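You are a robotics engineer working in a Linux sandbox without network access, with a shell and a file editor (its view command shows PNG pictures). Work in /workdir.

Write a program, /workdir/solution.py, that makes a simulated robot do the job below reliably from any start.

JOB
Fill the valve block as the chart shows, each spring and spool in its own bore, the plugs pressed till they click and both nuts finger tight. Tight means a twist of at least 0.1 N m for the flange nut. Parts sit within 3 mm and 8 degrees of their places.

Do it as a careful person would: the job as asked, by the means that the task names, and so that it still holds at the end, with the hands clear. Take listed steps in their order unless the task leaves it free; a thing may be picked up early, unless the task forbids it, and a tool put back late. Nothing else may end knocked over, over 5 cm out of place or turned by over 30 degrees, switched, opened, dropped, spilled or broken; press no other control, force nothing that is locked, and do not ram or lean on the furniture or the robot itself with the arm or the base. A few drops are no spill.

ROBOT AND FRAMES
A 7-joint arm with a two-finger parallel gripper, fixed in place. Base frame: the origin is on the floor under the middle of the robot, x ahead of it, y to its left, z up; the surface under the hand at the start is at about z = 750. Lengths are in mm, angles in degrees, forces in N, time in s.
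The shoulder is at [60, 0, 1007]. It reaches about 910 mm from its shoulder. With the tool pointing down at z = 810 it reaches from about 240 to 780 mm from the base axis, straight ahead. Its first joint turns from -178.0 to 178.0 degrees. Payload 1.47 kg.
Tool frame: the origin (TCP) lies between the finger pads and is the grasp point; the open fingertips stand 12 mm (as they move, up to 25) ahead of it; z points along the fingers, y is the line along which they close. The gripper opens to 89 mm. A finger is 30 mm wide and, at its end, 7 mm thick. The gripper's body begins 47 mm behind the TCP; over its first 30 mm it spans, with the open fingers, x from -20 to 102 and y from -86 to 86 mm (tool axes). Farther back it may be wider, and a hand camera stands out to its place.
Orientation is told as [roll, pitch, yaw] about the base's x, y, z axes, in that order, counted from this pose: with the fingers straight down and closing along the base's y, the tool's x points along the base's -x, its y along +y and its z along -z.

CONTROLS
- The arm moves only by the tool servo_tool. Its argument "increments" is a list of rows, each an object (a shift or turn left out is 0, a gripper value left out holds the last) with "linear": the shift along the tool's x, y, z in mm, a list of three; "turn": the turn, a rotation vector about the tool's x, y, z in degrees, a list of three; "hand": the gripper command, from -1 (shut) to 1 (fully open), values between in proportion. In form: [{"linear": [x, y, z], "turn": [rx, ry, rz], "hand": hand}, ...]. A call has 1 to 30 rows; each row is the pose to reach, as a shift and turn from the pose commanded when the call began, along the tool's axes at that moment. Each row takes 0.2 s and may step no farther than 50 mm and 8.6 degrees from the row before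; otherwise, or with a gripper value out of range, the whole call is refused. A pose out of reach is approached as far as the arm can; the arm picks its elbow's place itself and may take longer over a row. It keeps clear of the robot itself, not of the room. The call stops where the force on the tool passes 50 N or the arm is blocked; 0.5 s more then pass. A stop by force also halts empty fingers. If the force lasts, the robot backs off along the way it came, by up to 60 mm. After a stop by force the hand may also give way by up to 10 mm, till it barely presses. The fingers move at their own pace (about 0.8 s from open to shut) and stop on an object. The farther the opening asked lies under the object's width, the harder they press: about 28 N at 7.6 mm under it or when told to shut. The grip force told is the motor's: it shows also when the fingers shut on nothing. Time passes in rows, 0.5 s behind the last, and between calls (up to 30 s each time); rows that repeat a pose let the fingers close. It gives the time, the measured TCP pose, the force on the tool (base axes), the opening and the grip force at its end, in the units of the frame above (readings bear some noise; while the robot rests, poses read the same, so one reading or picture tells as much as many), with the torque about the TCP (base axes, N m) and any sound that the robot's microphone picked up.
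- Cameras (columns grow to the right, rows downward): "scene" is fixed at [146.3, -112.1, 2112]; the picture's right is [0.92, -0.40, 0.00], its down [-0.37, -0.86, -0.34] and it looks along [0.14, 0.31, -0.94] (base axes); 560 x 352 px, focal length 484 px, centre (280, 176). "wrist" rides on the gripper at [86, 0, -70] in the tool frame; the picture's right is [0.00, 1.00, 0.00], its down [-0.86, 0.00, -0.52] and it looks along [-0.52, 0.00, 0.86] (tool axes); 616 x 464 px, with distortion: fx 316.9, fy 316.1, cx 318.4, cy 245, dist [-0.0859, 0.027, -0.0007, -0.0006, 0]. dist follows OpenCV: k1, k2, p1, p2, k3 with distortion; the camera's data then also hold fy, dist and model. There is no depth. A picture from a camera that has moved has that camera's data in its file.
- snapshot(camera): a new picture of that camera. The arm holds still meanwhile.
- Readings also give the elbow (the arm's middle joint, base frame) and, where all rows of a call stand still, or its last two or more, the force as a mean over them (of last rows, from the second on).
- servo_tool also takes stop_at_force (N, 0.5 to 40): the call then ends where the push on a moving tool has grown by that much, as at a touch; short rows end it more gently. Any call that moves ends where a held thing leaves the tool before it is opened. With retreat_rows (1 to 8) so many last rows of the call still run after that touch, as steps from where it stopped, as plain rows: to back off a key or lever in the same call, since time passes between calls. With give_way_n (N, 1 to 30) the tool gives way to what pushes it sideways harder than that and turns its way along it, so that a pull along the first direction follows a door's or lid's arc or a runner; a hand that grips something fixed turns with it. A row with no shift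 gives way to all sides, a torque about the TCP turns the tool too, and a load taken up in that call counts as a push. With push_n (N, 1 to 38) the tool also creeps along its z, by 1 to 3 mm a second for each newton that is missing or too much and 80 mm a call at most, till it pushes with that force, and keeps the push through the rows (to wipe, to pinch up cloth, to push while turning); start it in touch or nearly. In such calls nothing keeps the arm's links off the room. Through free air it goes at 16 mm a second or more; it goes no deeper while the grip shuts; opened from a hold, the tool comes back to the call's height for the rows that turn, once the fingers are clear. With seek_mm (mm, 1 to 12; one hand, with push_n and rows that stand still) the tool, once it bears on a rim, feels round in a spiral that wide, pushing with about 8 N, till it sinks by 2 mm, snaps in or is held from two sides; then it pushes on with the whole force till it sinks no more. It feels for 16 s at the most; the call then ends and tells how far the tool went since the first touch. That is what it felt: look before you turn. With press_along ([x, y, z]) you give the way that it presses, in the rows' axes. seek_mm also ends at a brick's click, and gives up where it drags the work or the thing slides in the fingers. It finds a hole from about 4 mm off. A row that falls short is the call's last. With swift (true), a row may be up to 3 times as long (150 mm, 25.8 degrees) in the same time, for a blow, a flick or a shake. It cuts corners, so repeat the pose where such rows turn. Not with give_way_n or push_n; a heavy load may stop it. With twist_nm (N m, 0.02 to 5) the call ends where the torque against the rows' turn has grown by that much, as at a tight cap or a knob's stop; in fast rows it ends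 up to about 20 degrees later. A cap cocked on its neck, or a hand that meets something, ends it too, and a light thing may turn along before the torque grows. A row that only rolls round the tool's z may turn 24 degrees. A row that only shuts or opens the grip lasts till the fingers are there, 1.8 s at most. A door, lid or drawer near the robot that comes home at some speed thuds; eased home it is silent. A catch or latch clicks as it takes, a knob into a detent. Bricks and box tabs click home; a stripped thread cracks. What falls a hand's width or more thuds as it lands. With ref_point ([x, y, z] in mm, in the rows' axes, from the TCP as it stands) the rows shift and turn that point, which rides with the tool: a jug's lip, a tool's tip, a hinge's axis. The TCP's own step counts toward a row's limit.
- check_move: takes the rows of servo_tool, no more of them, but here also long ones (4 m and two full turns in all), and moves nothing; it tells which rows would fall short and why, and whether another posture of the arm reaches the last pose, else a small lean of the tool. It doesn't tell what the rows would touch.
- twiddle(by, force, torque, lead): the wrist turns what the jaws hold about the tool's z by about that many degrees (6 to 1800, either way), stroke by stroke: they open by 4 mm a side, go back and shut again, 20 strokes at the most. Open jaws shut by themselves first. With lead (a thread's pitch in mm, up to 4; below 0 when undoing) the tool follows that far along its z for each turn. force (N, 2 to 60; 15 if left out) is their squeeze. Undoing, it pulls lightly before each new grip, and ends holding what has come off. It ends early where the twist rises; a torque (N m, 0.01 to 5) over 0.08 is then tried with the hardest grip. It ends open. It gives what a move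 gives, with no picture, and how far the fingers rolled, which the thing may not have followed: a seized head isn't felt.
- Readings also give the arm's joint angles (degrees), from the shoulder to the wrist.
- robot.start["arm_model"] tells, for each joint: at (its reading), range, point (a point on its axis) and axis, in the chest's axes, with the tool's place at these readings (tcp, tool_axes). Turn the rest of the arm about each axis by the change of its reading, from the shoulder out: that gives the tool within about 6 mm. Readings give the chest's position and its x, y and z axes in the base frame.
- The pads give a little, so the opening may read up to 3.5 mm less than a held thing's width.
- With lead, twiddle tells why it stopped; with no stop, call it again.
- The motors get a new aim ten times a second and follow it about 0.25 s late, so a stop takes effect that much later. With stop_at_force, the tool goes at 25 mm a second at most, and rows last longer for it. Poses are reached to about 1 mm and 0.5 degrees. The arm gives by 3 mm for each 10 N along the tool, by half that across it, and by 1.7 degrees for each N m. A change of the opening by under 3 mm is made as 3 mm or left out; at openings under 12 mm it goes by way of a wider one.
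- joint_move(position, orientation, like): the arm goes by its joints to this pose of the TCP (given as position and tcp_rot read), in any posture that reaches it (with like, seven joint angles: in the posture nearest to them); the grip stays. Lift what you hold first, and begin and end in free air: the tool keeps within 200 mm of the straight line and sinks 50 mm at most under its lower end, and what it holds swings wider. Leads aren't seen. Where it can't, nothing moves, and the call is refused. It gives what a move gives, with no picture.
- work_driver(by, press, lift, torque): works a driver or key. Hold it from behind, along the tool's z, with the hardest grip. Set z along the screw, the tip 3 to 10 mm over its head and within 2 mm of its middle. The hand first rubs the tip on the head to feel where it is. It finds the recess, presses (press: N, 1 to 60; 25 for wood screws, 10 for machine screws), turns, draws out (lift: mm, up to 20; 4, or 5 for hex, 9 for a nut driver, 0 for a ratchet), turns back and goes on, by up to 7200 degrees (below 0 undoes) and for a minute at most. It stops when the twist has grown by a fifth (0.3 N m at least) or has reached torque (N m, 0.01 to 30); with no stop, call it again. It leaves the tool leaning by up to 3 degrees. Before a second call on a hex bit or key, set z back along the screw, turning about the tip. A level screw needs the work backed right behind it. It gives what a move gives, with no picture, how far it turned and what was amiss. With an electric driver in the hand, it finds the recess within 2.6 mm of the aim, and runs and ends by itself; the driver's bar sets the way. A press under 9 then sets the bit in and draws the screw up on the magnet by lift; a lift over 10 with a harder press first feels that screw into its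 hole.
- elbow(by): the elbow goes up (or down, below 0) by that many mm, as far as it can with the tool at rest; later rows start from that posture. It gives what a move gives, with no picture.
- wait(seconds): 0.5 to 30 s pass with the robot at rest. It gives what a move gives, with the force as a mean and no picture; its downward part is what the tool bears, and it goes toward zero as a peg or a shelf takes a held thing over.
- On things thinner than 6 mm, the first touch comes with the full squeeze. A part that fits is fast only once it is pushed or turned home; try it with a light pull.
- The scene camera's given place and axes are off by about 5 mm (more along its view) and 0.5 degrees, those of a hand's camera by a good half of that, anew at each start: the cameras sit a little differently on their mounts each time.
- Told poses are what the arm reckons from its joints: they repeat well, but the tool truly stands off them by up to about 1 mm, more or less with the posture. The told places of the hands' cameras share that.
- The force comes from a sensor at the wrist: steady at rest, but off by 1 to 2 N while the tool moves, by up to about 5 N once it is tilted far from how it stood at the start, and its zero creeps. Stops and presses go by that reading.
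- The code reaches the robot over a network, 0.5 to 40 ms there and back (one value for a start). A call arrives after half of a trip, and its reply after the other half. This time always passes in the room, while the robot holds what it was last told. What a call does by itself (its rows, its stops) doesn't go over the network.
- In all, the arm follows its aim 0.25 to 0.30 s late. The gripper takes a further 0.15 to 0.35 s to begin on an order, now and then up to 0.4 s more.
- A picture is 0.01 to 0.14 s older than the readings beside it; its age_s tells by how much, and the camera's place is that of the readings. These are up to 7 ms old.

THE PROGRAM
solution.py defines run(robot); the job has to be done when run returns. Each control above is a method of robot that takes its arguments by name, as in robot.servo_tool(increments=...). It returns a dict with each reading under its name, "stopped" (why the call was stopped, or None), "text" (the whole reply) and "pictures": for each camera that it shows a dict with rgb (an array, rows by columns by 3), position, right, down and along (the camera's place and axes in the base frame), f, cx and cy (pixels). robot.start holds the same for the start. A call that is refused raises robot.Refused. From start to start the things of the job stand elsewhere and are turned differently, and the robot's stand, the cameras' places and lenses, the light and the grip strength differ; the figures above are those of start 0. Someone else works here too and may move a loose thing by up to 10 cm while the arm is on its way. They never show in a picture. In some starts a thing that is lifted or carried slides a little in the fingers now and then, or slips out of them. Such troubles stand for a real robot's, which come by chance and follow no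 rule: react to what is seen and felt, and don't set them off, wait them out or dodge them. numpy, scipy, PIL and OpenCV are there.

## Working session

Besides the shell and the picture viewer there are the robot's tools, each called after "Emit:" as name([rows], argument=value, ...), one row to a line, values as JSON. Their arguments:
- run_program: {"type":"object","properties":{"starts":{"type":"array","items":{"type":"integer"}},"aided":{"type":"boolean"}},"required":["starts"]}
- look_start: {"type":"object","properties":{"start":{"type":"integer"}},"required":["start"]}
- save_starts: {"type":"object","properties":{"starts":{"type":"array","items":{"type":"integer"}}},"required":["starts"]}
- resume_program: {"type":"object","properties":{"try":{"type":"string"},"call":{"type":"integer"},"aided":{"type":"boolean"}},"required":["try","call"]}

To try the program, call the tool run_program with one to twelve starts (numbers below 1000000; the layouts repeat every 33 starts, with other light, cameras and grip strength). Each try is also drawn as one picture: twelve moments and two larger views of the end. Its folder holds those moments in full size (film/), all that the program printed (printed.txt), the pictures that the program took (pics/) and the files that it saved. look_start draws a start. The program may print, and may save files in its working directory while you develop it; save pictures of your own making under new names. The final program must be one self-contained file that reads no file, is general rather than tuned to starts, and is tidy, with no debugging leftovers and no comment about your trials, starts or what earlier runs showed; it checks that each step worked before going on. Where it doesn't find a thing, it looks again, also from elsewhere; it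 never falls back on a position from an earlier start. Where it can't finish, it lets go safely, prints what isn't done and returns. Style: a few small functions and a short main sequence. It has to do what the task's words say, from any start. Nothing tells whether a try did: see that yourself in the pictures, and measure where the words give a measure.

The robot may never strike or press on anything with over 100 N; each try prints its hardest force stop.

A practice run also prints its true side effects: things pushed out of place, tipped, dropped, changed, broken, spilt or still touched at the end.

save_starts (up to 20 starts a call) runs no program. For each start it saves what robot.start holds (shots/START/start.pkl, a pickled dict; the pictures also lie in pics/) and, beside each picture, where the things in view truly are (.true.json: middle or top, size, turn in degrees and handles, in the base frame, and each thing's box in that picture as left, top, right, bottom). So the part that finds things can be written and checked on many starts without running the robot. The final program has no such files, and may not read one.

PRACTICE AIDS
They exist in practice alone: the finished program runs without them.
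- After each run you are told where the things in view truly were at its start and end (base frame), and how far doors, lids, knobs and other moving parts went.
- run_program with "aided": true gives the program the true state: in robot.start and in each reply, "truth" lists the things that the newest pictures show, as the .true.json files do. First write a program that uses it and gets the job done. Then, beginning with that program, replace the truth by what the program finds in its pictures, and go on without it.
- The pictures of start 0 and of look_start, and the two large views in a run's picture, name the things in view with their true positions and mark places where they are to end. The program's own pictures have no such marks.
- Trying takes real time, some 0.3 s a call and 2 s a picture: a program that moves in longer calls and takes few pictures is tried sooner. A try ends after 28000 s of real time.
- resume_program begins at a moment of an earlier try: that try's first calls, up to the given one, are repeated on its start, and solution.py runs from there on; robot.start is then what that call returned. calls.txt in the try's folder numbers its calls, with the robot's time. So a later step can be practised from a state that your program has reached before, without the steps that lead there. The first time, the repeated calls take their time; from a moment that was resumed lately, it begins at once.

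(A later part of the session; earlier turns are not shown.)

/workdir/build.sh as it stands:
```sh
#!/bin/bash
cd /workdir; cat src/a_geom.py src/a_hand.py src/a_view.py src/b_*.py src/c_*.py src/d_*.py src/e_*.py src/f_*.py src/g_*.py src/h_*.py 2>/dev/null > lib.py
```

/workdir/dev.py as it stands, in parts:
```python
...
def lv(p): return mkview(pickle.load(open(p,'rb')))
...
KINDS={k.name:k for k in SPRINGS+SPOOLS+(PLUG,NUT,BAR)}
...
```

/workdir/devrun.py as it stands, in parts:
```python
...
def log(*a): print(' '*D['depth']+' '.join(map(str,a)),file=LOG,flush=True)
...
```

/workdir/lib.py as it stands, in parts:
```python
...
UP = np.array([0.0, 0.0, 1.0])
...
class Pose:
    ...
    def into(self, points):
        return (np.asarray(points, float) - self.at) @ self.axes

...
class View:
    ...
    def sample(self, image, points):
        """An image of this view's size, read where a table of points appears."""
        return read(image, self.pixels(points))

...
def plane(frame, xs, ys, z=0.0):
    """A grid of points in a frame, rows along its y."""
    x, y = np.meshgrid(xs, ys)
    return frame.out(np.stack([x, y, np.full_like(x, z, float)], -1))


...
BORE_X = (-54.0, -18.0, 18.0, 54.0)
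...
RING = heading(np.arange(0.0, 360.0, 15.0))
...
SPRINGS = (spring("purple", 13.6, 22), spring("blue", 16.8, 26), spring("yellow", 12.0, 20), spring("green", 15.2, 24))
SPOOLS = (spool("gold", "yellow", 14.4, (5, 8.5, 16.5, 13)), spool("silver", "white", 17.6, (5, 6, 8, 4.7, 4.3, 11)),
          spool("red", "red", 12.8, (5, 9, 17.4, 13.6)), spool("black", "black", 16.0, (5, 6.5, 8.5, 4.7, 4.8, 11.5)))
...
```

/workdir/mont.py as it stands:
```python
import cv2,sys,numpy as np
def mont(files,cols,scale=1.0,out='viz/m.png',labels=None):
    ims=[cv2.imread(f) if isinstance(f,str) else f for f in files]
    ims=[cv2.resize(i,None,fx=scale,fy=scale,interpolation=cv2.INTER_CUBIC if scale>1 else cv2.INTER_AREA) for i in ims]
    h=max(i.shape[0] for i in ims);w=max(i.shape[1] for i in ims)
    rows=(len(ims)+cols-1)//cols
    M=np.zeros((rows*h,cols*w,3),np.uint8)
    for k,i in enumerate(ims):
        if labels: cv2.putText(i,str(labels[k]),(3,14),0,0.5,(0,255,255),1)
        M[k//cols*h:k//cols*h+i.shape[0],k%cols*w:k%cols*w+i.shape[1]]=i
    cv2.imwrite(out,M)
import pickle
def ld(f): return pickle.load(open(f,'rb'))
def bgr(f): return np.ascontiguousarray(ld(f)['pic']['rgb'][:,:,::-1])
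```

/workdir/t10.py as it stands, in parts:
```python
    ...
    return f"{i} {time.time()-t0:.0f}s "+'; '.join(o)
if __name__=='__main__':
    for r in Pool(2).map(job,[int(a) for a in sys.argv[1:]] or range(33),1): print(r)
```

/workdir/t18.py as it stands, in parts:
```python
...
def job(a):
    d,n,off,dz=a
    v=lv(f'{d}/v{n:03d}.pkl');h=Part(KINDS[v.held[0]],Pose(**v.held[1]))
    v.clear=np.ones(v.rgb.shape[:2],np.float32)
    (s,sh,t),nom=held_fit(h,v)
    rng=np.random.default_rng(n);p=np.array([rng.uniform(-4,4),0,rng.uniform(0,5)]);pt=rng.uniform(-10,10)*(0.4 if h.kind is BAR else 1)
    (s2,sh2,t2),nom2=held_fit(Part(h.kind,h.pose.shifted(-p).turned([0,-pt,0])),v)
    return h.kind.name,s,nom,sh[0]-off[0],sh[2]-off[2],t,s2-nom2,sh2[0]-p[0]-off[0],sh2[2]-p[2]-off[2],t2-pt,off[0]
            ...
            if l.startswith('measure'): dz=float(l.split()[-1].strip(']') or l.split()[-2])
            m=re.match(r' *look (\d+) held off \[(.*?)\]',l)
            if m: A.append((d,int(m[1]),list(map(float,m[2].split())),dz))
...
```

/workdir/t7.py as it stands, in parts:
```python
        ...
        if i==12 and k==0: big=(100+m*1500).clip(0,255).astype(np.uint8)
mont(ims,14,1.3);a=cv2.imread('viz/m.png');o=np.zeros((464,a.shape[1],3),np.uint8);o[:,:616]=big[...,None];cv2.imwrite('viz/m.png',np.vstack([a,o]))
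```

```bash
cd /workdir && cat src/h_cell.py src/h_handle.py; cat devrun.py; cat lg.sh
```

```text
# ---------------------------------------------------------------- the work place

# The spots of the bench, in the block's frame, over which the camera takes stock.
STATIONS = np.array([(110, -140), (330, -140), (310, 60), (110, 60), (-90, 60), (-300, 60), (-310, -140), (-110, -140)])


def wide_views(arm):
    """Pictures in which to look for the block: the scene camera's, then the hand's from high up."""
    yield View(arm.robot.start["pictures"]["scene"])
    for angle in (30.0, -20.0, 80.0, -70.0):
        yield arm.look_from(camera_pose(SHOULDER * [1, 1, 0] + 500.0 * heading(angle) + TABLE_Z * UP, 480.0, angle))


def find_block(arm):
    """The block's frame. The same pictures tell how the wrist camera sits on its mount."""
    radius, angle = arm.polar()[:2]
    arm.follow(arc(arm.polar(), np.array([min(radius, HOME_RADIUS), angle, HOME_HEIGHT, 0.0, 0.0, 0.0])))
    for rough in filter(None, map(spot_block, wide_views(arm))):
        views = [arm.look_from(camera_pose(rough.at, 270.0, bearing(rough.axes[:, 1])))]
        block = spot_block(views[0])
        if block:
            block = fit_block(views, block)[0]
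            for side, x in ((0.0, -30.0), (0.0, 70.0), (180.0, 0.0)):
                views.append(arm.look_from(Pose(block.out([x, 0.0, 123.0]), tool_axes(bearing(block.axes[:, 0]) + side))))
            block, error, share = fit_block(views, block, True, (12, 8, 4, 2, 2))
            if share > 0.6:
                arm.mount_error = error
                return block, [view.remounted(error) for view in views]
    raise Trouble("the valve block was not found")


class Cell:
    """The arm, with what is known of the block, the fixed things round it and the loose parts."""

    def __init__(self, arm):
        self.arm, (self.block, self.block_views) = arm, find_block(arm)
        self.fixed = station_relief(self.block)
        self.wanted = [*SPRINGS, *SPOOLS, *[PLUG] * len(BORE_X), BAR, *[NUT] * len(STUD_X)]
        self.loose, self.held, self.move, self.gap = [], None, None, OPEN
        self.surveys, self.mapped = 0, False

    @property
    def back(self):
        """The bearing from the block toward the back of the bench."""
        return bearing(self.block.axes[:, 1])

    def relief(self, without=None):
        return self.fixed.plus([solid for part in self.loose if part is not without for solid in part.solids])

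    def shape(self, gap=None):
        """Points on the hand, at its present opening and at another, and on what it holds."""
        hands = [hand_points(g) for g in {self.gap, gap or self.gap}]
        return np.vstack(hands + ([self.held.points] if self.held else []))

    def above(self, pose, least=0.0, shape=None):
        """The lowest pose over this one at which the hand keeps its berth."""
        relief, shape = self.relief().widened(BERTH), self.shape() if shape is None else shape
        poses = (drawn_in(pose.shifted(UP * lift)) for lift in itertools.count(least, 4.0))
        return next(pose for pose in poses if relief.headroom(pose.out(shape)) > BERTH)

    def plumb(self, goal, step, **options):
        """Moves straight up or down to a pose; tells how far over it the tool ended."""
        drop = self.arm.aim.at[2] - goal.at[2]
        heights = np.linspace(drop, 0.0, int(abs(drop) / step) + 2)
        self.arm.follow([drawn_in(goal.shifted(UP * height)) for height in heights], **options)
        return self.arm.pose.at[2] - goal.at[2]

    def lower(self, goal, force=3.0):
        """Feels its way down to a pose, slowly at the end; tells how far over it the tool ended."""
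        near = goal.shifted(UP * min(10.0, self.arm.aim.at[2] - goal.at[2]))
        if self.plumb(near, 5.0, stop_at_force=force) > 1.5:
            return self.arm.pose.at[2] - goal.at[2]
        return self.plumb(goal, 1.5, stop_at_force=force)

    def rise(self, least=0.0, gap=None):
        """Lifts the hand, gently at first, till it keeps its berth at this and another opening."""
        start = self.arm.aim
        lift = self.above(start, least, self.shape(gap)).at[2] - start.at[2]
        heights = [h for h in (2.0, 5.0, 10.0) if h < lift] + list(np.arange(lift, 10.0, -15.0)[::-1])
        if lift > 0:
            self.arm.follow([drawn_in(start.shifted(UP * height)) for height in heights + [lift]])
        self.check_hold()

    def check_hold(self):
        if self.held and self.arm.gap < 4.0:
            name, self.held = self.held.kind.name, None
            raise Trouble(f"the {name} slipped out of the fingers")

    def way_to(self, goal):
        return plan_way(self.arm.polar(), goal, self.shape(), self.relief())

    def go_home(self):
        self.rise()
        _, angle, _, _, _, roll = self.arm.polar()
        self.arm.follow(self.way_to(np.array([HOME_RADIUS, angle, HOME_HEIGHT, 0.0, 0.0, np.clip(roll, -160, 160)])))
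        self.check_hold()

    def travel(self, goal, gap=None):
        """Sets the opening and goes to a pose by a free way, by way of home if the arm is badly wound."""
        arm = self.arm
        if gap and gap != self.gap:
            self.rise(gap=gap)
            arm.grip(gap)
            self.gap = gap
        for _ in range(3):
            self.rise()
            arm.raise_elbow()
            way = self.way_to(to_polar(goal))
            if (self.held or not arm.contorted) and arm.can_follow(way) and arm.follow(way):
                return self.check_hold()
            self.go_home()
            arm.unwind(to_polar(goal)[5])
        raise Trouble("the hand did not get where it was going")

    def hover(self, pose, least=0.0, gap=None):
        """Goes to a free pose straight over this one."""
        self.travel(self.above(pose, least, hand_points(gap) if gap else None), gap)

    def look_from(self, pose, gap=None):
        self.travel(pose, gap)
        return self.arm.look()

    def look_over(self, pose, least=0.0, gap=None):
        self.hover(pose, least, gap)
        return self.arm.look()

    def feel(self, x, height):
        """Sets the shut fingertips down on the block's middle line; tells how far over a height they ended."""
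        pose = Pose(self.block.out([x, 0.0, height + tip_ahead(SHUT)]), tool_axes(self.back))
        self.hover(pose, 40.0 - height, SHUT)
        return self.lower(pose.shifted(-4.0 * UP)) - 4.0

    def calibrate(self):
        """Refines the block's frame and the camera's mounting close up, and the arm's height by a touch."""
        poses = [Pose(self.block.out([x, 0.0, 60.0]), tool_axes(self.back + side))
                 for side, x in ((-90.0, -40.0), (0.0, -36.0), (0.0, 36.0), (90.0, 40.0))]
        views = [self.look_over(pose) for pose in poses if can_reach(pose)]
        self.block, error, _ = fit_block(self.block_views + views, self.block, True, (4, 2, 2))
        self.arm.mount_error = self.arm.mount_error + error
        error = self.feel(0.0, 0.0)
        if abs(error) > 3.0:
            raise Trouble("the block's top is not where the pictures show it")
        self.arm.height_error = error
        self.arm.note(self.arm.reading)

    def survey(self, mistaken=()):
        """Looks over the whole bench, from other spots each time, and takes stock of the loose parts."""
        shift = 40.0 * heading(135.0 * self.surveys)[:2] * (self.surveys > 0)
        spots = self.block.out(np.c_[STATIONS + shift, np.full(len(STATIONS), -BLOCK_HEIGHT)])
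        self.surveys += 1
        views = [self.look_over(camera_pose(spot, 330.0, self.back), gap=OPEN) for spot in spots]
        if not self.mapped:
            self.fixed = self.fixed.plus(chart_solids(views, self.block))
            self.fixed, self.mapped = self.fixed.plus(clutter_solids(views, self.fixed)), True
        bars = list(filter(None, [find_bar(views, self.fixed)])) if BAR in self.wanted else []
        kinds = [kind for kind in self.wanted if kind is not BAR]
        self.loose = bars + find_parts(kinds, views, self.fixed, bars + list(mistaken))
        strays = [find_on_block(kind, views, self.fixed) for kind in set(lacking(kinds, self.loose))]
        self.loose += [part for part in strays if part.score > SURE - 0.1]


# ---------------------------------------------------------------- taking and setting down

def close_views(cell, part):
    gap = part.kind.width + PLAY
    return [cell.look_from(pose, gap) for pose in plan_looks(part, cell.relief(), gap)]


def look_closely(cell, part):
    """Puts what two close pictures show in the place of a loose part; gives it, or None if it isn't there."""
    views, seen = close_views(cell, part), None
    if views and part.kind is BAR:
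        seen = refine(part, views, cell.fixed)
    elif views:
        rivals = {kind for kind in cell.wanted if kind.colour == part.kind.colour and kind is not BAR}
        fits = [fit_part(kind, part.pose.at, views, cell.fixed, toppled) for kind in rivals for toppled in (False, True)]
        seen = settled(refine(best(fits), views, cell.fixed, (0.3,)), views, cell.fixed)
    cell.loose.remove(part)
    if seen and seen.kind is part.kind and seen.score > LIKELY:
        cell.loose.insert(0, seen)
        return seen
    return None


def locate(cell, kind):
    """A loose part of this kind, freshly seen. The bench is searched anew if none is where it was."""
    mistaken = []
    for searches in range(4):
        if searches:
            cell.survey(mistaken)
        for part in [part for part in cell.loose if part.kind is kind]:
            if seen := look_closely(cell, part):
                return seen
            mistaken.append(part)
    raise Trouble(f"the {kind.name} was not found")


def take(cell, part, move):
    """Picks a loose part up as planned, after a last look from just above it."""
    arm, kind, seen = cell.arm, part.kind, move.part
    view = cell.look_over(hand_at(seen, move.grip, move.pick_side), 45.0, kind.width + PLAY)
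    if cell.fixed.hides(seen.points, view.camera.at).mean() < 0.3:
        seen = nudged(seen, [view], cell.fixed)
        if seen.score < 0.6 * LIKELY:
            raise Trouble(f"the {kind.name} is no longer where it was")
    if cell.lower(hand_at(seen, move.grip, move.pick_side), 4.0) > 2.0:
        raise Trouble(f"the fingers met something on their way to the {kind.name}")
    arm.grip(0.0)
    if not -3.0 < arm.gap - kind.width < 2.2:
        raise Trouble(f"the fingers missed the {kind.name}")
    cell.loose.remove(part)
    cell.held, cell.move = Part(kind, Pose(arm.pose.into(seen.pose.at) * [1, 0, 1], move.grip.axes)), move
    cell.rise()


def let_go(cell):
    """Opens the fingers a little and lifts them clear."""
    cell.arm.grip(cell.gap)
    cell.held = None
    cell.rise(40.0)


def set_down(cell, goal, side):
    pose = hand_at(goal, cell.held.pose, side)
    cell.hover(pose)
    cell.lower(pose.shifted(-1.0 * UP))
    cell.loose.append(goal)
    let_go(cell)


def free_hand(cell):
    """Empties the hand: what it holds goes back to where it was taken, or else straight down."""
    with contextlib.suppress(Trouble):
        if cell.held:
            set_down(cell, cell.move.part, cell.move.pick_side)
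    if cell.held:
        cell.lower(cell.arm.aim.shifted(-UP * cell.relief().headroom(cell.arm.aim.out(cell.shape()))))
    let_go(cell)


def move_aside(cell, part):
    """Takes a part to a free spot of the bench, upright if that can be done."""
    relief = cell.relief(without=part)
    move = first_move(part, spare_places(part.kind, relief), relief)
    if not move:
        raise Trouble(f"there is no way to take hold of the {part.kind.name}")
    take(cell, part, move)
    set_down(cell, move.goal, move.place_side)


def bring(cell, goals):
    """Fetches a part and holds it over the first of the goals that it can be taken to; gives the tool's pose there."""
    kind = goals[0].kind
    for _ in range(4):
        part = locate(cell, kind)
        move = first_move(part, goals, cell.relief(without=part), square=kind is NUT)
        if move:
            take(cell, part, move)
            pose = hand_at(move.goal, cell.held.pose, move.place_side)
            cell.look_over(pose)
            return pose
        move_aside(cell, part)
    raise Trouble(f"there is no way to bring the {kind.name} to its place")


# ================= dev tracing
import pickle,time,functools,traceback
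LOG=open('log.txt','w')
np.set_printoptions(precision=2,suppress=True,linewidth=200)
D={'n':0,'depth':0,'truth':[],'cell':None,'calls':0,'t':0}
def log(*a): print(' '*D['depth']+' '.join(map(str,a)),file=LOG,flush=True)
def save(v,name,**kw):
    d={k:x for k,x in v.__dict__.items() if k not in('edges','colours','clear')}
    pickle.dump(d|{'camera':v.camera.__dict__,'tool':v.tool.__dict__}|kw,open(name+'.pkl','wb'))
SKIP=('time','position','tcp_rot','wrist_force','wrist_torque','finger_gap','grasp_force','joint angles','stopped','text','truth','pictures','elbow','chest position','chest axes',"joints allow a turn about the tool's z of",'stops so far','mean force')
def bf(p): return D['cell'].block.into(p).round(1) if D['cell'] else np.round(p,1)
def terr(p):
    c=[t for t in D['truth'] if t['name']==p.kind.name]
    if not c: return ''
    t=min(c,key=lambda t:np.linalg.norm(t['centre']-p.pose.at))
    return f" err{(p.pose.at-np.r_[t['centre'][:2],np.mean(t['foot_top_z'])]).round(1)}t{t['tilt']}"
def fmt(x):
    if isinstance(x,Part): return f"<{x.kind.name} {bf(x.pose.at)} ax{x.axis[2]:.2f} s{x.score:.2f}{terr(x)}>"
    if isinstance(x,Move):
        t=tilt_of(x.grip);b=bearing(D['cell'].block.axes[:,0])
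        return f"<move c{x.cost:.1f} lean {lean_for(x.part,t,x.pick_side):.0f}/{lean_for(x.goal,t,x.place_side):.0f} side {wrap(x.pick_side-b):.0f}/{wrap(x.place_side-b):.0f} grip {x.grip.at[0]:.0f},{x.grip.at[2]-24.7:.0f} goal {bf(x.goal.pose.at)}>"
    if isinstance(x,Pose): return f"P{bf(x.at)}"
    if isinstance(x,(Round,Bar)): return x.name
    if isinstance(x,(list,tuple)): return '['+' '.join(fmt(y) for y in x)+']'
    if isinstance(x,(Cell,View,Relief,Arm)): return ''
    if isinstance(x,float): return f'{x:.2f}'
    return str(x)
def trace(f,args=True):
    @functools.wraps(f)
    def g(*a,**k):
        if a and isinstance(a[0],Cell) and hasattr(a[0],'block'): D['cell']=a[0]
        if args: log(f"{f.__name__}({' '.join(fmt(x) for x in a)[:150]}) call {D['calls']} t{D['t']:.0f}")
        D['depth']+=1
        try: r=f(*a,**k)
        except Trouble as e: log('TROUBLE',e);raise
        finally: D['depth']-=1
        if r is not None or not args: log(f"{f.__name__} ->",fmt(r))
        return r
    return g
class Spy:
    def __init__(s,r): s.r=r;s.start=r.start;s.Refused=r.Refused
    def __getattr__(s,name):
        def call(**k):
            r=getattr(s.r,name)(**k);D['calls']+=1;D['t']=r.get('time',D['t'])
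            if r.get('truth') and name=='snapshot': D['truth']=r['truth']
            extra={a:b for a,b in r.items() if a not in SKIP and not a.startswith('stopped')}
            if name=='check_move':
                if 'every row' not in r['text']: log('check_move',r['text'][:200])
            elif name not in('snapshot','wait') and (r['stopped'] or extra or 'out of reach' in r['text'] or name!='servo_tool' or 'push_n' in k):
                log('.',name,{a:b for a,b in k.items() if a not in('increments','press_along','position','orientation','like')},bf(np.array(r['position'])),r['wrist_force'],r['wrist_torque'],'gap',r['finger_gap'],(r['stopped'] or '')[:110],extra or '',r['joint angles'] if 'reach' in r['text'] or name in('elbow','joint_move') else '')
                pass
            return r
        return call
_look=Arm.look
def look(arm):
    v=_look(arm);c=D['cell'];D['n']+=1
    h=c.held if c else None
    save(v,'v%03d'%D['n'],truth=D['truth'],held=h and (h.kind.name,h.pose.__dict__),block=c and c.block.__dict__)
    s=''
    if h:
        ts=[t for t in D['truth'] if t['name']==h.kind.name]
        if ts:
            q=min((arm.pose.into(np.r_[t['centre'][:2],np.mean(t['foot_top_z'])]) for t in ts),key=np.linalg.norm)
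            s=f"held off {(q-h.pose.at).round(1)} tilt {[t['tilt'] for t in ts]} gap {arm.gap}"
    log('look',D['n'],s,'j',np.round(arm.reading['joint angles']).astype(int)[[2,4,5,6]])
    return v
Arm.look=look
def inblock(cell,x):
    if D['truth']:
        log('in block:',[(t['name'][:9],bf(np.array(t['centre']))[:2].tolist(),t['foot_top_z'][0],t['tilt']) for t in D['truth'] if t['name'] in NAMES and t['centre'][2]>765 and abs(bf(np.array(t['centre']))[1])<22 and abs(bf(np.array(t['centre']))[0]-x)<15])
_bc=bore_colour
def bore_colour(cell,part):
    r=_bc(cell,part);inblock(cell,bf(part.pose.at)[0]);log('colour',part.kind.name,np.round(r,3).tolist());return r
_sh=seen_height
def seen_height(cell,kind,x):
    r=_sh(cell,kind,x);inblock(cell,x);return r
_mb=Cell.calibrate
def mb(c):
    o=c.block;_mb(c);log('measure',o.into(c.block.at),rotvec(o.axes.T@c.block.axes)[2].round(2),c.arm.height_error,c.arm.mount_error)
    if D['truth']:
        for k,x in zip(SPRINGS,BORE_X): log('empty',k.name,np.round(_bc(c,seat(c,k,x)),3).tolist())
Cell.calibrate=mb
NAMES={k.name for k in SPRINGS+SPOOLS+(PLUG,NUT,BAR)}
for n in TRACE_ARGS.split():
    if n in globals(): globals()[n]=trace(globals()[n])
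for n in TRACE_RES.split():
    if n in globals(): globals()[n]=trace(globals()[n],False)
Cell.lower=trace(Cell.lower,False)
_survey=Cell.survey
def survey(c,*a):
    D['cell']=c;log('survey',c.arm.mount_error,c.block.at);D['depth']+=1
    try: _survey(c,*a)
    finally: D['depth']-=1
    for p in c.loose: log('  ',fmt(p))
    pickle.dump((c.block.__dict__,c.fixed.heights.astype(np.float16)),open('map.pkl','wb'))
Cell.survey=survey
_run=run
def run(robot):
    t0=time.time()
    try: _run(Spy(robot))
    except Exception: log(traceback.format_exc());print('CRASH')
    finally: log('end',D['t'],time.time()-t0)
#!/bin/bash
# compact log: lg.sh run_dir from_pattern nlines width
grep -vE "^ *look [0-9]+  j|^ *\[\]$|elbow|^   +<|^ +\['stopped" $1/log.txt | sed -E 's/stopped in row [0-9]+: the force on the tool changed by as much.*/TOUCH/; s/stopped in row [0-9]+: it sank and bears again[^{]*/SANK/; s/stop_at_force/f/; s/servo_tool //; s/ +/ /g; s/look_closely/lc/; s/first_move -> //; s/ j \[.*//' | grep -A${3:-1000} -m1 -E "${2:-.}" | cut -c1-${4:-170}
```

```bash
cd /workdir && cat mk.sh; for s in 3 4 6 9 12 14 16 21 22 23 26 31; do echo "== $s"; grep -E "colour|empty" runs/018_start$s/log.txt | sed -E 's/^ +//; s/colour //; s/ spring/-sp/; s/ spool/-SL/' | tr '\n' ' ' | sed -E 's/\[//g; s/\]//g; s/,//g' | cut -c1-900; echo; done
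```

```text
#!/bin/bash
cd /workdir; ./build.sh
(cat lib.py; echo 'TRACE_ARGS="drop_in set_plug lay_bar start_nut set_down take move_aside free_hand"; TRACE_RES="look_closely first_move nudged_ check_bore press_plug check_bar tighten_nut seen_height feel_bore find_on_block held_part"'; cat devrun.py $1) > solution.py
python -m pyflakes lib.py 2>/dev/null; python -c "import ast;ast.parse(open('/workdir/solution.py').read())"
== 3
empty purple-sp 37.0890007019043 0.10599999874830246 0.07699999958276749 empty blue-sp 43.558998107910156 0.05900000035762787 0.10899999737739563 empty yellow-sp 59.77299880981445 0.08500000089406967 0.0729999989271164 empty green-sp 46.71900177001953 0.1080000028014183 0.07999999821186066 purple-sp 267.2720031738281 0.32499998807907104 0.012000000104308128 gold-SL 43.42100143432617 0.6119999885559082 0.8040000200271606 blue-sp 233.7310028076172 0.6190000176429749 0.02199999988079071 silver-SL 248.8800048828125 0.017000000923871994 0.6880000233650208 yellow-sp 22.111000061035156 0.6430000066757202 0.017000000923871994 red-SL 1.5329999923706055 0.8420000076293945 0.40700000524520874 green-sp 121.40299987792969 0.328000009059906 0.010999999940395355 black-SL 249.2220001220703 0.16599999368190765 0.11400000005960464 

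== 4
empty purple-sp 47.32600021362305 0.09200000017881393 0.06700000166893005 empty blue-sp 58.020999908447266 0.06400000303983688 0.10499999672174454 empty yellow-sp 50.48699951171875 0.09399999678134918 0.061000000685453415 empty green-sp 51.07600021362305 0.0729999989271164 0.09099999815225601 purple-sp 274.5419921875 0.5580000281333923 0.014999999664723873 gold-SL 42.957000732421875 0.6340000033378601 0.7929999828338623 blue-sp 231.2790069580078 0.6710000038146973 0.024000000208616257 silver-SL 257.885009765625 0.01899999938905239 0.6359999775886536 yellow-sp 52.82400131225586 0.08399999886751175 0.061000000685453415 yellow-sp 57.43600082397461 0.0820000022649765 0.05900000035762787 yellow-sp 21.02400016784668 0.7770000100135803 0.01899999938905239 red-SL 1.5800000429153442 0.824999988079071 0.38999998569488525 green-sp 125.37300109863281 0.4620000123977661 0.014000000432133675 black-SL 

== 6
empty purple-sp 170.81500244140625 0.08299999684095383 0.06700000166893005 empty blue-sp 171.0019989013672 0.06700000166893005 0.08799999952316284 empty yellow-sp 172.30799865722656 0.09200000017881393 0.06499999761581421 empty green-sp 172.8459930419922 0.07900000363588333 0.07699999958276749 purple-sp 272.218994140625 0.46399998664855957 0.014999999664723873 gold-SL 271.0090026855469 0.5389999747276306 0.10300000011920929 gold-SL 44.683998107910156 0.6039999723434448 0.7680000066757202 blue-sp 231.88600158691406 0.7269999980926514 0.024000000208616257 silver-SL 230.89599609375 0.02800000086426735 0.6179999709129333 yellow-sp 23.780000686645508 0.7120000123977661 0.020999999716877937 red-SL 2.1110000610351562 0.8399999737739563 0.4090000092983246 green-sp 123.00900268554688 0.4189999997615814 0.014000000432133675 black-SL 236.45899963378906 0.1589999943971634 0.125 

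== 9
empty purple-sp 52.512001037597656 0.07599999755620956 0.08299999684095383 empty blue-sp 61.33100128173828 0.03400000184774399 0.11400000005960464 empty yellow-sp 53.832000732421875 0.0689999982714653 0.06300000101327896 empty green-sp 32.777000427246094 0.07900000363588333 0.09399999678134918 purple-sp 275.8810119628906 0.550000011920929 0.014000000432133675 gold-SL 42.5880012512207 0.6290000081062317 0.7670000195503235 blue-sp 232.07200622558594 0.628000020980835 0.028999999165534973 silver-SL 247.21299743652344 0.029999999329447746 0.5960000157356262 yellow-sp 23.926000595092773 0.7620000243186951 0.023000000044703484 red-SL 1.1970000267028809 0.8539999723434448 0.36399999260902405 green-sp 118.12100219726562 0.5059999823570251 0.01600000075995922 black-SL 247.4770050048828 0.1860000044107437 0.11500000208616257 

== 12
empty purple-sp 96.68699645996094 0.10300000011920929 0.07900000363588333 empty blue-sp 110.62200164794922 0.05900000035762787 0.13300000131130219 empty yellow-sp 102.78099822998047 0.08399999886751175 0.0949999988079071 empty green-sp 99.56999969482422 0.09300000220537186 0.09399999678134918 purple-sp 93.15299987792969 0.09600000083446503 0.07199999690055847 purple-sp 276.47698974609375 0.2160000056028366 0.013000000268220901 purple-sp 264.0260009765625 0.20800000429153442 0.012000000104308128 purple-sp 269.29998779296875 0.26600000262260437 0.012000000104308128 gold-SL 43.59600067138672 0.6370000243186951 0.7870000004768372 blue-sp 234.48399353027344 0.6449999809265137 0.03099999949336052 silver-SL 225.9530029296875 0.03999999910593033 0.6359999775886536 yellow-sp 26.86199951171875 0.6330000162124634 0.01899999938905239 red-SL 1.0720000267028809 0.8569999933242798 0.36899998784065247 g

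== 14
empty purple-sp 74.86199951171875 0.054999999701976776 0.04699999839067459 empty blue-sp 117.10099792480469 0.028999999165534973 0.06199999898672104 empty yellow-sp 115.61799621582031 0.023000000044703484 0.04600000008940697 empty green-sp 90.36900329589844 0.05900000035762787 0.050999999046325684 purple-sp 265.95599365234375 0.5979999899864197 0.010999999940395355 gold-SL 44.12699890136719 0.5830000042915344 0.777999997138977 blue-sp 230.93600463867188 0.7390000224113464 0.02199999988079071 silver-SL 239.98199462890625 0.04399999976158142 0.6430000066757202 yellow-sp 26.961000442504883 0.7269999980926514 0.01600000075995922 red-SL 359.52801513671875 0.7829999923706055 0.4480000138282776 green-sp 98.70899963378906 0.03700000047683716 0.050999999046325684 green-sp 136.906005859375 0.4819999933242798 0.012000000104308128 black-SL 234.63299560546875 0.2639999985694885 0.1469999998807907 

== 16
empty purple-sp 150.61500549316406 0.08399999886751175 0.07999999821186066 empty blue-sp 150.03199768066406 0.061000000685453415 0.10499999672174454 empty yellow-sp 148.69500732421875 0.09200000017881393 0.07999999821186066 empty green-sp 143.3350067138672 0.07400000095367432 0.09099999815225601 purple-sp 268.25799560546875 0.4650000035762787 0.013000000268220901 gold-SL 44.202999114990234 0.6129999756813049 0.7570000290870667 blue-sp 230.4290008544922 0.6259999871253967 0.01899999938905239 silver-SL 223.8730010986328 0.04600000008940697 0.6669999957084656 yellow-sp 31.145000457763672 0.6309999823570251 0.020999999716877937 red-SL 0.9610000252723694 0.8190000057220459 0.40299999713897705 green-sp 126.2969970703125 0.3440000116825104 0.009999999776482582 black-SL 229.51699829101562 0.2590000033378601 0.1120000034570694 

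== 21
empty purple-sp 94.1709976196289 0.08900000154972076 0.03999999910593033 empty blue-sp 138.75900268554688 0.061000000685453415 0.0729999989271164 empty yellow-sp 141.06900024414062 0.07400000095367432 0.04100000113248825 empty green-sp 121.02799987792969 0.05900000035762787 0.06300000101327896 purple-sp 275.0639953613281 0.414000004529953 0.009999999776482582 gold-SL 274.781005859375 0.32899999618530273 0.0860000029206276 gold-SL 44.441001892089844 0.6019999980926514 0.8019999861717224 blue-sp 232.6300048828125 0.5920000076293945 0.017999999225139618 silver-SL 227.9040069580078 0.03200000151991844 0.6639999747276306 yellow-sp 26.062999725341797 0.765999972820282 0.01600000075995922 red-SL 1.7339999675750732 0.8259999752044678 0.4399999976158142 green-sp 122.375 0.4269999861717224 0.013000000268220901 black-SL 117.7249984741211 0.25999999046325684 0.10899999737739563 

== 22
empty purple-sp 94.14299774169922 0.08100000023841858 0.05900000035762787 empty blue-sp 99.79000091552734 0.06599999964237213 0.0689999982714653 empty yellow-sp 113.26599884033203 0.08100000023841858 0.0560000017285347 empty green-sp 91.07499694824219 0.07000000029802322 0.06700000166893005 purple-sp 258.1080017089844 0.3630000054836273 0.01600000075995922 gold-SL 42.665000915527344 0.6359999775886536 0.7739999890327454 blue-sp 228.74200439453125 0.6779999732971191 0.02500000037252903 silver-SL 228.94900512695312 0.5839999914169312 0.1379999965429306 yellow-sp 101.43299865722656 0.08299999684095383 0.050999999046325684 yellow-sp 96.55999755859375 0.08500000089406967 0.041999999433755875 yellow-sp 95.22200012207031 0.054999999701976776 0.04800000041723251 yellow-sp 100.68299865722656 0.052000001072883606 0.05900000035762787 yellow-sp 100.8219985961914 0.0689999982714653 0.0489999987185001

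== 23
empty purple-sp 95.93800354003906 0.08299999684095383 0.07000000029802322 empty blue-sp 113.33100128173828 0.06499999761581421 0.09300000220537186 empty yellow-sp 107.29900360107422 0.07999999821186066 0.07000000029802322 empty green-sp 108.14399719238281 0.06800000369548798 0.08900000154972076 purple-sp 275.6000061035156 0.3959999978542328 0.013000000268220901 gold-SL 43.58599853515625 0.625 0.753000020980835 blue-sp 230.97999572753906 0.6620000004768372 0.020999999716877937 silver-SL 218.1280059814453 0.05400000140070915 0.6119999885559082 yellow-sp 29.003000259399414 0.7760000228881836 0.017999999225139618 red-SL 0.7940000295639038 0.8700000047683716 0.3230000138282776 green-sp 126.48200225830078 0.4490000009536743 0.013000000268220901 black-SL 230.2169952392578 0.28600001335144043 0.09399999678134918 

== 26
empty purple-sp 144.8090057373047 0.07699999958276749 0.10100000351667404 empty blue-sp 162.8179931640625 0.07000000029802322 0.12399999797344208 empty yellow-sp 154.2010040283203 0.0989999994635582 0.0820000022649765 empty green-sp 155.97799682617188 0.08799999952316284 0.09600000083446503 purple-sp 265.38800048828125 0.5550000071525574 0.020999999716877937 gold-SL 46.823001861572266 0.5630000233650208 0.8230000138282776 blue-sp 160.45599365234375 0.07400000095367432 0.125 blue-sp 163.968994140625 0.07400000095367432 0.12399999797344208 blue-sp 226.67999267578125 0.6000000238418579 0.03500000014901161 silver-SL 213.5570068359375 0.04100000113248825 0.7009999752044678 yellow-sp 30.20199966430664 0.7559999823570251 0.02500000037252903 red-SL 1.2319999933242798 0.7829999923706055 0.43700000643730164 green-sp 124.197998046875 0.5419999957084656 0.014999999664723873 black-SL 227.080993652343

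== 31
empty purple-sp 52.020999908447266 0.17299999296665192 0.09000000357627869 empty blue-sp 53.209999084472656 0.12399999797344208 0.10499999672174454 empty yellow-sp 53.73099899291992 0.17499999701976776 0.07199999690055847 empty green-sp 51.941001892089844 0.1679999977350235 0.08900000154972076 purple-sp 276.7850036621094 0.4620000123977661 0.010999999940395355 gold-SL 43.637001037597656 0.6110000014305115 0.7910000085830688 blue-sp 229.5679931640625 0.671999990940094 0.023000000044703484 silver-SL 264.2869873046875 0.023000000044703484 0.6230000257492065 yellow-sp 25.025999069213867 0.8460000157356262 0.02500000037252903 red-SL 1.5 0.8370000123977661 0.39500001072883606 green-sp 118.08599853515625 0.46700000762939453 0.017999999225139618 black-SL 246.63800048828125 0.1599999964237213 0.10700000077486038 
```

```bash
cd /workdir && cat dev.py && cat > t20.py <<'E'
from dev import *
import re,glob,pickle
def bore_views(d):
    out=[];last=None
    for l in open(d+'/log.txt'):
        m=re.match(r' *look (\d+)',l)
        if m: last=int(m.group(1))
        m=re.match(r' *(colour|empty) (\w+ \w+) \[(.*)\]',l)
        if m: out.append((m.group(1),m.group(2),last,eval(m.group(3))))
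    return out
if __name__=='__main__':
    rows=[]
    for s in (3,12,14,21,22,26):
        d=f'runs/018_start{s}';ims=[]
        for what,name,n,c in bore_views(d)[2:14]:
            dd=pickle.load(open(f'{d}/v{n:03d}.pkl','rb'));v=lv(f'{d}/v{n:03d}.pkl')
            blk=Pose(**dd['block']);k=KINDS[name];x=BORE_X[(SPRINGS+SPOOLS).index(k)%4]
            t=np.arange(-14,14,0.25)
            im=v.sample(v.rgb,plane(blk,x+t,-t,0.0)).astype(np.float32)
            im=np.clip(255*(im/255)**0.5,0,255).astype(np.uint8)
            cv2.putText(im,('E ' if what=='empty' else '')+name[:9],(2,10),0,0.35,(255,0,0))
            ims.append(im)
        ims+=[np.zeros_like(ims[0])]*(12-len(ims))
        rows.append(np.hstack(ims))
    cv2.imwrite('viz/m.png',np.vstack(rows)[...,::-1])
E
python t20.py
```

```text
import pickle,numpy as np,cv2,glob
from lib import *
from mont import mont
np.set_printoptions(precision=2,suppress=True,linewidth=200)
def mkview(d):
    v=View.__new__(View);v.__dict__.update(d);v.camera=Pose(**d['camera']);v.tool=Pose(**d['tool']);return v
def survey(path):
    s=pickle.load(open(path,'rb'));return [mkview(d) for d in s['views']],Pose(**s['block']),s['truth']
def B(im): return np.ascontiguousarray(im[:,:,::-1])
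def lv(p): return mkview(pickle.load(open(p,'rb')))
def tri(vs,uvs):
    A=np.zeros((3,3));b=np.zeros(3)
    for c,u in zip(vs,uvs):
        v=c.rays(u)[0];M=np.eye(3)-np.outer(v,v);A+=M;b+=M@c.camera.at
    return np.linalg.solve(A,b)
def spath(i): return glob.glob(f'/workdir/runs/0[01][019]_start{i}/survey.pkl')[-1]
def draw(v,parts,at=None,size=80,k=3,gamma=0.7,R=None):
    u=v.pixels(parts[0].pose.at if at is None else at).round()
    im=cv2.resize(B(cv2.getRectSubPix((255*(v.rgb/255)**gamma).astype(np.uint8),(size+1,size+1),tuple(map(float,u)))),None,fx=k,fy=k,interpolation=cv2.INTER_CUBIC)
    for p in parts:
        pts=p.outline(v.camera.at)[0]
        for q in (v.pixels(pts)-u+size/2+0.5)*k-0.5: cv2.circle(im,tuple(map(int,q.round())),0,(0,255,0),1)
    return im
KINDS={k.name:k for k in SPRINGS+SPOOLS+(PLUG,NUT,BAR)}
def found(i):
    b,F,H=pickle.load(open(f'/workdir/viz/found{i}.pkl','rb'))
    return b,[Part(KINDS[f.kind.name],f.pose,f.score) for f in F],H
```

View /workdir/viz/m.png

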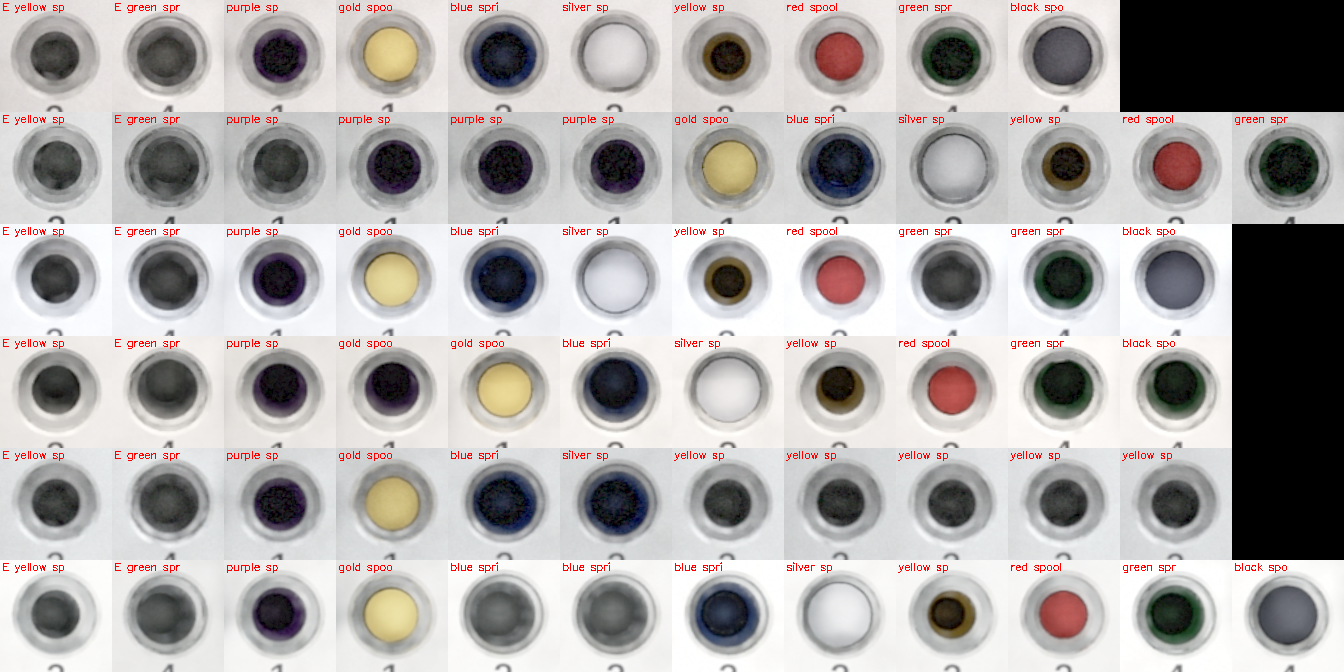

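```bash
cd /workdir && cat > t21.py <<'E'
from t20 import *
from collections import defaultdict
R=defaultdict(list)
for d in sorted(glob.glob('runs/018_start*')):
    for what,name,n,c in bore_views(d):
        dd=pickle.load(open(f'{d}/v{n:03d}.pkl','rb'));v=lv(f'{d}/v{n:03d}.pkl')
        blk=Pose(**dd['block']);k=KINDS[name];i=(SPRINGS+SPOOLS).index(k)%4;x=BORE_X[i]
        inb=[t['name'] for t in dd['truth'] if t['name'] in KINDS and np.linalg.norm(blk.into(t['centre'])[:2]-[x,0])<5]
        mouth=blk.out([x,0,0]);f=v.rgb.astype(np.float32)
        face=np.median(v.sample(f,mouth+13*RING[None]),(0,1))
        def col(r0,r1):
            top=v.sample(f,mouth-10*UP+np.linspace(r0,r1,8)[:,None,None]*RING).mean((0,1))
            h,p,l=colorsys.rgb_to_hsv(*(top/face));return 360*h,p,l
        D=SPOOLS[i].width/2
        a,b=col(0.5,3.0),col(D-3,D-1)
        state='spool' if a[2]>0.06 and (SPOOLS[i].name in inb) else ('spring' if b[1]>0.25 else 'empty')
        R[(i,state)].append(np.r_[a,b])
for k in sorted(R):
    a=np.array(R[k]);print(k,len(a),'centre',a.min(0)[:3],a.max(0)[:3],' ring',a.min(0)[3:],a.max(0)[3:])
E
sed -i 's/precision=2/precision=3/' dev.py; python t21.py
```

```text
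(0, 'empty') 13 centre [40.694  0.054  0.042] [152.135   0.158   0.126]  ring [28.063  0.02   0.062] [195.917   0.125   0.117]
(0, 'spool') 12 centre [43.958  0.513  0.89 ] [48.895  0.617  0.978]  ring [42.913  0.566  0.801] [47.154  0.644  0.856]
(0, 'spring') 16 centre [260.245   0.194   0.007] [294.679   0.469   0.029]  ring [262.819   0.401   0.035] [274.707   0.691   0.075]
(1, 'empty') 14 centre [53.677  0.029  0.096] [165.384   0.11    0.209]  ring [21.923  0.006  0.092] [199.902   0.09    0.18 ]
(1, 'spool') 11 centre [224.273   0.017   0.856] [250.418   0.03    0.966]  ring [214.712   0.018   0.631] [262.253   0.052   0.739]
(1, 'spring') 13 centre [222.82    0.525   0.033] [230.02    0.663   0.104]  ring [224.534   0.465   0.083] [231.749   0.715   0.118]
(2, 'empty') 19 centre [48.158  0.04   0.033] [182.013   0.164   0.103]  ring [50.505  0.022  0.049] [207.307   0.144   0.098]
(2, 'spool') 11 centre [0.937 0.768 0.409] [359.569   0.867   0.552]  ring [0.896 0.785 0.348] [359.608   0.88    0.476]
(2, 'spring') 11 centre [24.283  0.543  0.014] [32.416  0.76   0.039]  ring [31.843  0.643  0.066] [37.205  0.835  0.096]
(3, 'empty') 13 centre [38.029  0.042  0.07 ] [169.518   0.143   0.148]  ring [20.034  0.022  0.071] [203.444   0.12    0.129]
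(3, 'spool') 10 centre [228.074   0.151   0.167] [245.376   0.237   0.228]  ring [227.927   0.169   0.104] [248.635   0.281   0.157]
(3, 'spring') 13 centre [108.809   0.317   0.013] [131.471   0.483   0.037]  ring [120.056   0.313   0.038] [136.842   0.548   0.083]
```

```bash
cd /workdir && ./lg.sh runs/018_start4 "drop_in\( yellow" 60 200 | grep -v "^ *colour"; grep -n "yellow spring" runs/018_start4/log.txt | head -20
```

```text
drop_in( yellow spring 18.00) call 227 t320
 lc -> None
 survey [ 1.05 -0.56 0.28 0.11 0.33 0.17 0.89] [389.15 473.32 834. ]
 lc -> None
 survey [ 1.05 -0.56 0.28 0.11 0.33 0.17 0.89] [389.15 473.32 834. ]
 lc -> None
 survey [ 1.05 -0.56 0.28 0.11 0.33 0.17 0.89] [389.15 473.32 834. ]
 lc -> None
 TROUBLE the yellow spring was not found
free_hand() call 370 t490
 . {'f': 3.0} [17.7 -0.3 24.9] [0.2, -0.5, 0.5] [0.03, 0.05, 0.0] gap 0.0 TOUCH
 lower -> 3.80
 feel_bore -> -0.20
 in block: []
check_bore -> False
drop_in( yellow spring 18.00) call 384 t511
 survey [ 1.05 -0.56 0.28 0.11 0.33 0.17 0.89] [389.15 473.32 834. ]
 lc -> None
 survey [ 1.05 -0.56 0.28 0.11 0.33 0.17 0.89] [389.15 473.32 834. ]
 lc -> None
 survey [ 1.05 -0.56 0.28 0.11 0.33 0.17 0.89] [389.15 473.32 834. ]
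 lc -> None
 TROUBLE the yellow spring was not found
free_hand() call 517 t671
 . {'f': 3.0} [18.4 -0.4 24.8] [-0.2, -0.4, 0.3] [0.04, -0.01, 0.0] gap 0.0 TOUCH
 lower -> 3.70
 feel_bore -> -0.30
 in block: []
check_bore -> False
drop_in( yellow spring 18.00) call 529 t688
 survey [ 1.05 -0.56 0.28 0.11 0.33 0.17 0.89] [389.15 473.32 834. ]
 lc -> <yellow spring [-384.8 18.9 -74. ] ax1.00 s0.71 err[ 0.5 -0.2 0. ]t0>
 <move c4.1 lean 15/15 side 135/105 grip -12,4 goal [18. 0. -1.]>
 take( <yellow spring [-384.8 18.9 -74. ] ax1.00 s0.71 err[ 0.5 -0.2 0. ]t0> <move c4.1 lean 15/15 side 135/105 grip -12,4 goal [18. 0. -1.]>) call 572 t735
 lower -> -0.04
 look 116 held off [ 0.6 0.1 -0.3] tilt [0] gap 12.6
 lower -> -0.23
 . {'f': 3.0} [18.2 -0.1 24.8] [-0.1, -0.5, 0.5] [0.05, 0.04, -0.01] gap 0.0 TOUCH
 lower -> 3.70
 feel_bore -> -0.30
 in block: [('yellow sp', [17.1, -0.3], 764.0, 0)]
check_bore -> True
drop_in( red spool 18.00) call 600 t784
 lc -> <red spool [ -69.2 -116.7 -61.5] ax1.00 s0.90 err[ 0.7 -0.3 0. ]t0>
 <move c1.4 lean 0/0 side 105/105 grip 0,13 goal [ 18. 0. -10.5]>
 take( <red spool [ -69.2 -116.7 -61.5] ax1.00 s0.90 err[ 0.7 -0.3 0. ]t0> <move c1.4 lean 0/0 side 105/105 grip 0,13 goal [ 18. 0. -10.5]>) call 609 t793
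 lower -> -0.04
 look 121 held off [-0.4 -1. 0.1] tilt [1] gap 12.9
 lower -> -0.68
 . {'f': 3.0} [18. 0.2 24.8] [0.2, -0.8, 0.4] [0.09, 0.06, 0.0] gap 0.0 TOUCH
 lower -> 3.70
 feel_bore -> -0.30
 in block: [('yellow sp', [17.1, -0.3], 764.0, 0), ('red spool', [17.1, -0.3], 779.0, 0)]
check_bore -> True
drop_in( green spring 54.00) call 635 t830
 lc -> <green spring [-116.3 24.3 -66. ] ax1.00 s0.73 err[ 0.1 -0.3 0. ]t0>
 <move c2.4 lean 0/0 side 135/-180 grip -8,5 goal [54. -0. -3.]>
19:   <yellow spring [-384.6   18.6  -72.2] ax1.00 s0.86 err[ 0.3 -0.6  1.8]t0>
43:empty yellow spring [50.48699951171875, 0.09399999678134918, 0.061000000685453415]
120:drop_in( yellow spring 18.00) call 227 t320
137:    <yellow spring [-295.9 -253.7  -76.8] ax-0.16 s0.44 err[-129.5 -255.8   -2.8]t0>
162:    <yellow spring [-443.6 -258.1  -78. ] ax-0.13 s0.44 err[-237.  -154.3   -4. ]t0>
188:    <yellow spring [-552.2 -257.5  -78. ] ax-0.19 s0.35 err[-313.3  -77.2   -4. ]t0>
201: TROUBLE the yellow spring was not found
210: colour yellow spring [52.82400131225586, 0.08399999886751175, 0.061000000685453415]
212:drop_in( yellow spring 18.00) call 384 t511
225:    <yellow spring [-385.    18.9  -73.4] ax1.00 s0.85 err[ 0.3 -0.   0.6]t0>
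251:    <yellow spring [ 543.3 -258.4  -77.4] ax-0.19 s0.50 err[ 460.4 -852.6   -3.4]t0>
275:    <yellow spring [-276.3 -252.4  -75. ] ax-0.13 s0.39 err[-114.7 -268.7   -1. ]t0>
288: TROUBLE the yellow spring was not found
295: colour yellow spring [57.43600082397461, 0.0820000022649765, 0.05900000035762787]
297:drop_in( yellow spring 18.00) call 529 t688
309:    <yellow spring [-384.2   18.9  -72.8] ax1.00 s0.84 err[ 0.9 -0.6  1.2]t0>
321: look_closely -> <yellow spring [-384.8   18.9  -74. ] ax1.00 s0.71 err[ 0.5 -0.2  0. ]t0>
323: take( <yellow spring [-384.8   18.9  -74. ] ax1.00 s0.71 err[ 0.5 -0.2  0. ]t0> <move c4.1 lean 15/15 side 135/105 grip -12,4 goal [18.  0. -1.]>) call 572 t735
335: colour yellow spring [21.02400016784668, 0.7770000100135803, 0.01899999938905239]
```

```bash
cd /workdir && ./lg.sh runs/018_start12 "drop_in\( purple" 40 220 | grep -v "^ *colour"; grep -h "held off" runs/018_start*/log.txt | sed -E 's/.*held off //; s/ j .*//' | awk '{print}' | python -c "
import sys,re,numpy as np
for l in sys.stdin:
    v=np.array(re.match(r'\[(.*?)\]',l).group(1).split(),float)
    if np.abs(v).max()>1.5: print(l.strip())
"
```

```text
drop_in( purple spring -54.00) call 85 t104
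 lc -> <purple spring [-313.8 -113.1 -77.2] ax-0.00 s0.66 err[-0.4 -0.6 0.3]t90>
 <move c8.2 lean 52/-38 side 120/45 grip -6,4 goal [-54. 0. 13.]>
 take( <purple spring [-313.8 -113.1 -77.2] ax-0.00 s0.66 err[-0.4 -0.6 0.3]t90> <move c8.2 lean 52/-38 side 120/45 grip -6,4 goal [-54. 0. 13.]>) call 94 t116
 lower -> -0.67
 . {} [-20.2 -45.1 66.2] [0.1, -0.2, -0.4] [0.05, 0.09, -0.05] gap 13.7 {'out of reach, approached as far as the arm can': 'row 5 (row 5: joint 6 at its end (1 is at the shoulder); short by 24.0 mm and 0.0 degrees)'} [16
 TROUBLE a move was refused (it found no way there; nothing moved)
free_hand() call 108 t164
 set_down( <purple spring [-313.8 -113.1 -77.2] ax0.00 s0.00 err[-0.4 -0.6 0.3]t90> 30.00) call 108 t164
 check_move would fall short: row 19, 20, 21, 22, 23, 24 (row 19: joint 1 at its end (1 is at the shoulder); short by 14.0 mm and 3.0 degrees; another posture of the arm reaches the last pose)
 TROUBLE a move was refused (it found no way there; nothing moved)
 lower -> 0.43
 . joint_move {} [ 11. -154.3 266.1] [0.2, 0.1, -0.3] [-0.01, 0.04, 0.0] gap 0.0 [16.1, -22.5, 0.0, 117.2, 0.0, 85.4, 18.4]
 . {'f': 3.0} [-54.4 0.1 24.1] [-0.3, -0.1, 0.6] [0.01, -0.01, 0.0] gap 0.0 TOUCH
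 lower -> 3.80
 feel_bore -> -0.20
 in block: []
check_bore -> False
drop_in( purple spring -54.00) call 127 t204
 survey [ 0.56 -3.16 -0.06 -0.32 0.05 0.39 2.69] [559.9 110.31 834. ]
 lc -> <purple spring [ 11.3 -152.6 -73. ] ax1.00 s0.77 err[0.3 0.4 0. ]t180>
 <move c2.8 lean 0/0 side 30/-180 grip 8,4 goal [-54. 0. -2.]>
 take( <purple spring [ 11.3 -152.6 -73. ] ax1.00 s0.77 err[0.3 0.4 0. ]t180> <move c2.8 lean 0/0 side 30/-180 grip 8,4 goal [-54. 0. -2.]>) call 171 t264
 lower -> -0.17
 look 36 held off [-0. 0.7 0.1] tilt [180] gap 14.1
 . {'f': 3.0} [-46.1 0.4 28.9] [-0.2, 0.0, -0.1] [0.02, 0.01, 0.0] gap 14.1 TOUCH
 lower -> 2.74
 . {'push_n': 5, 'seek_mm': 2.5} [-45.2 -1. 25.1] [1.2, -0.2, 0.4] [0.03, -0.04, 0.0] gap 14.1 SANK{'the tool went since the first touch': [-1.1, -1.0, 0.2]} 
 . {'f': 3.0} [-54.6 0.1 24.2] [-0.1, 0.0, 0.2] [-0.01, 0.05, 0.01] gap 0.0 TOUCH
 lower -> 3.90
 feel_bore -> -0.10
 in block: [('purple sp', [-53.7, -0.0], 764.0, 180)]
check_bore -> False
drop_in( purple spring -54.00) call 199 t320
 survey [ 0.56 -3.16 -0.06 -0.32 0.05 0.39 2.69] [559.9 110.31 834. ]
 find_on_block -> <purple spring [58.2 11.9 6.8] ax0.03 s0.37 err[ 11.7 -111.9 65.8]t180>
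 survey [ 0.56 -3.16 -0.06 -0.32 0.05 0.39 2.69] [559.9 110.31 834. ]
 find_on_block -> <purple spring [-55.1 12.9 8. ] ax-0.19 s0.28 err[12.9 1.3 67. ]t180>
 survey [ 0.56 -3.16 -0.06 -0.32 0.05 0.39 2.69] [559.9 110.31 834. ]
[1.8 0.4 0.3] tilt [0] gap 16.7
[-1.8 -0.6 -0.2] tilt [0, 0] gap 13.2
[0.9 0.2 1.8] tilt [0] gap 25.9
[0.5 0.4 3.6] tilt [0] gap 25.9
[-1.6 -0.4  0.7] tilt [4] gap 16.8
[-0.5  0.2  2.4] tilt [0, 0, 0, 0] gap 23.7
```

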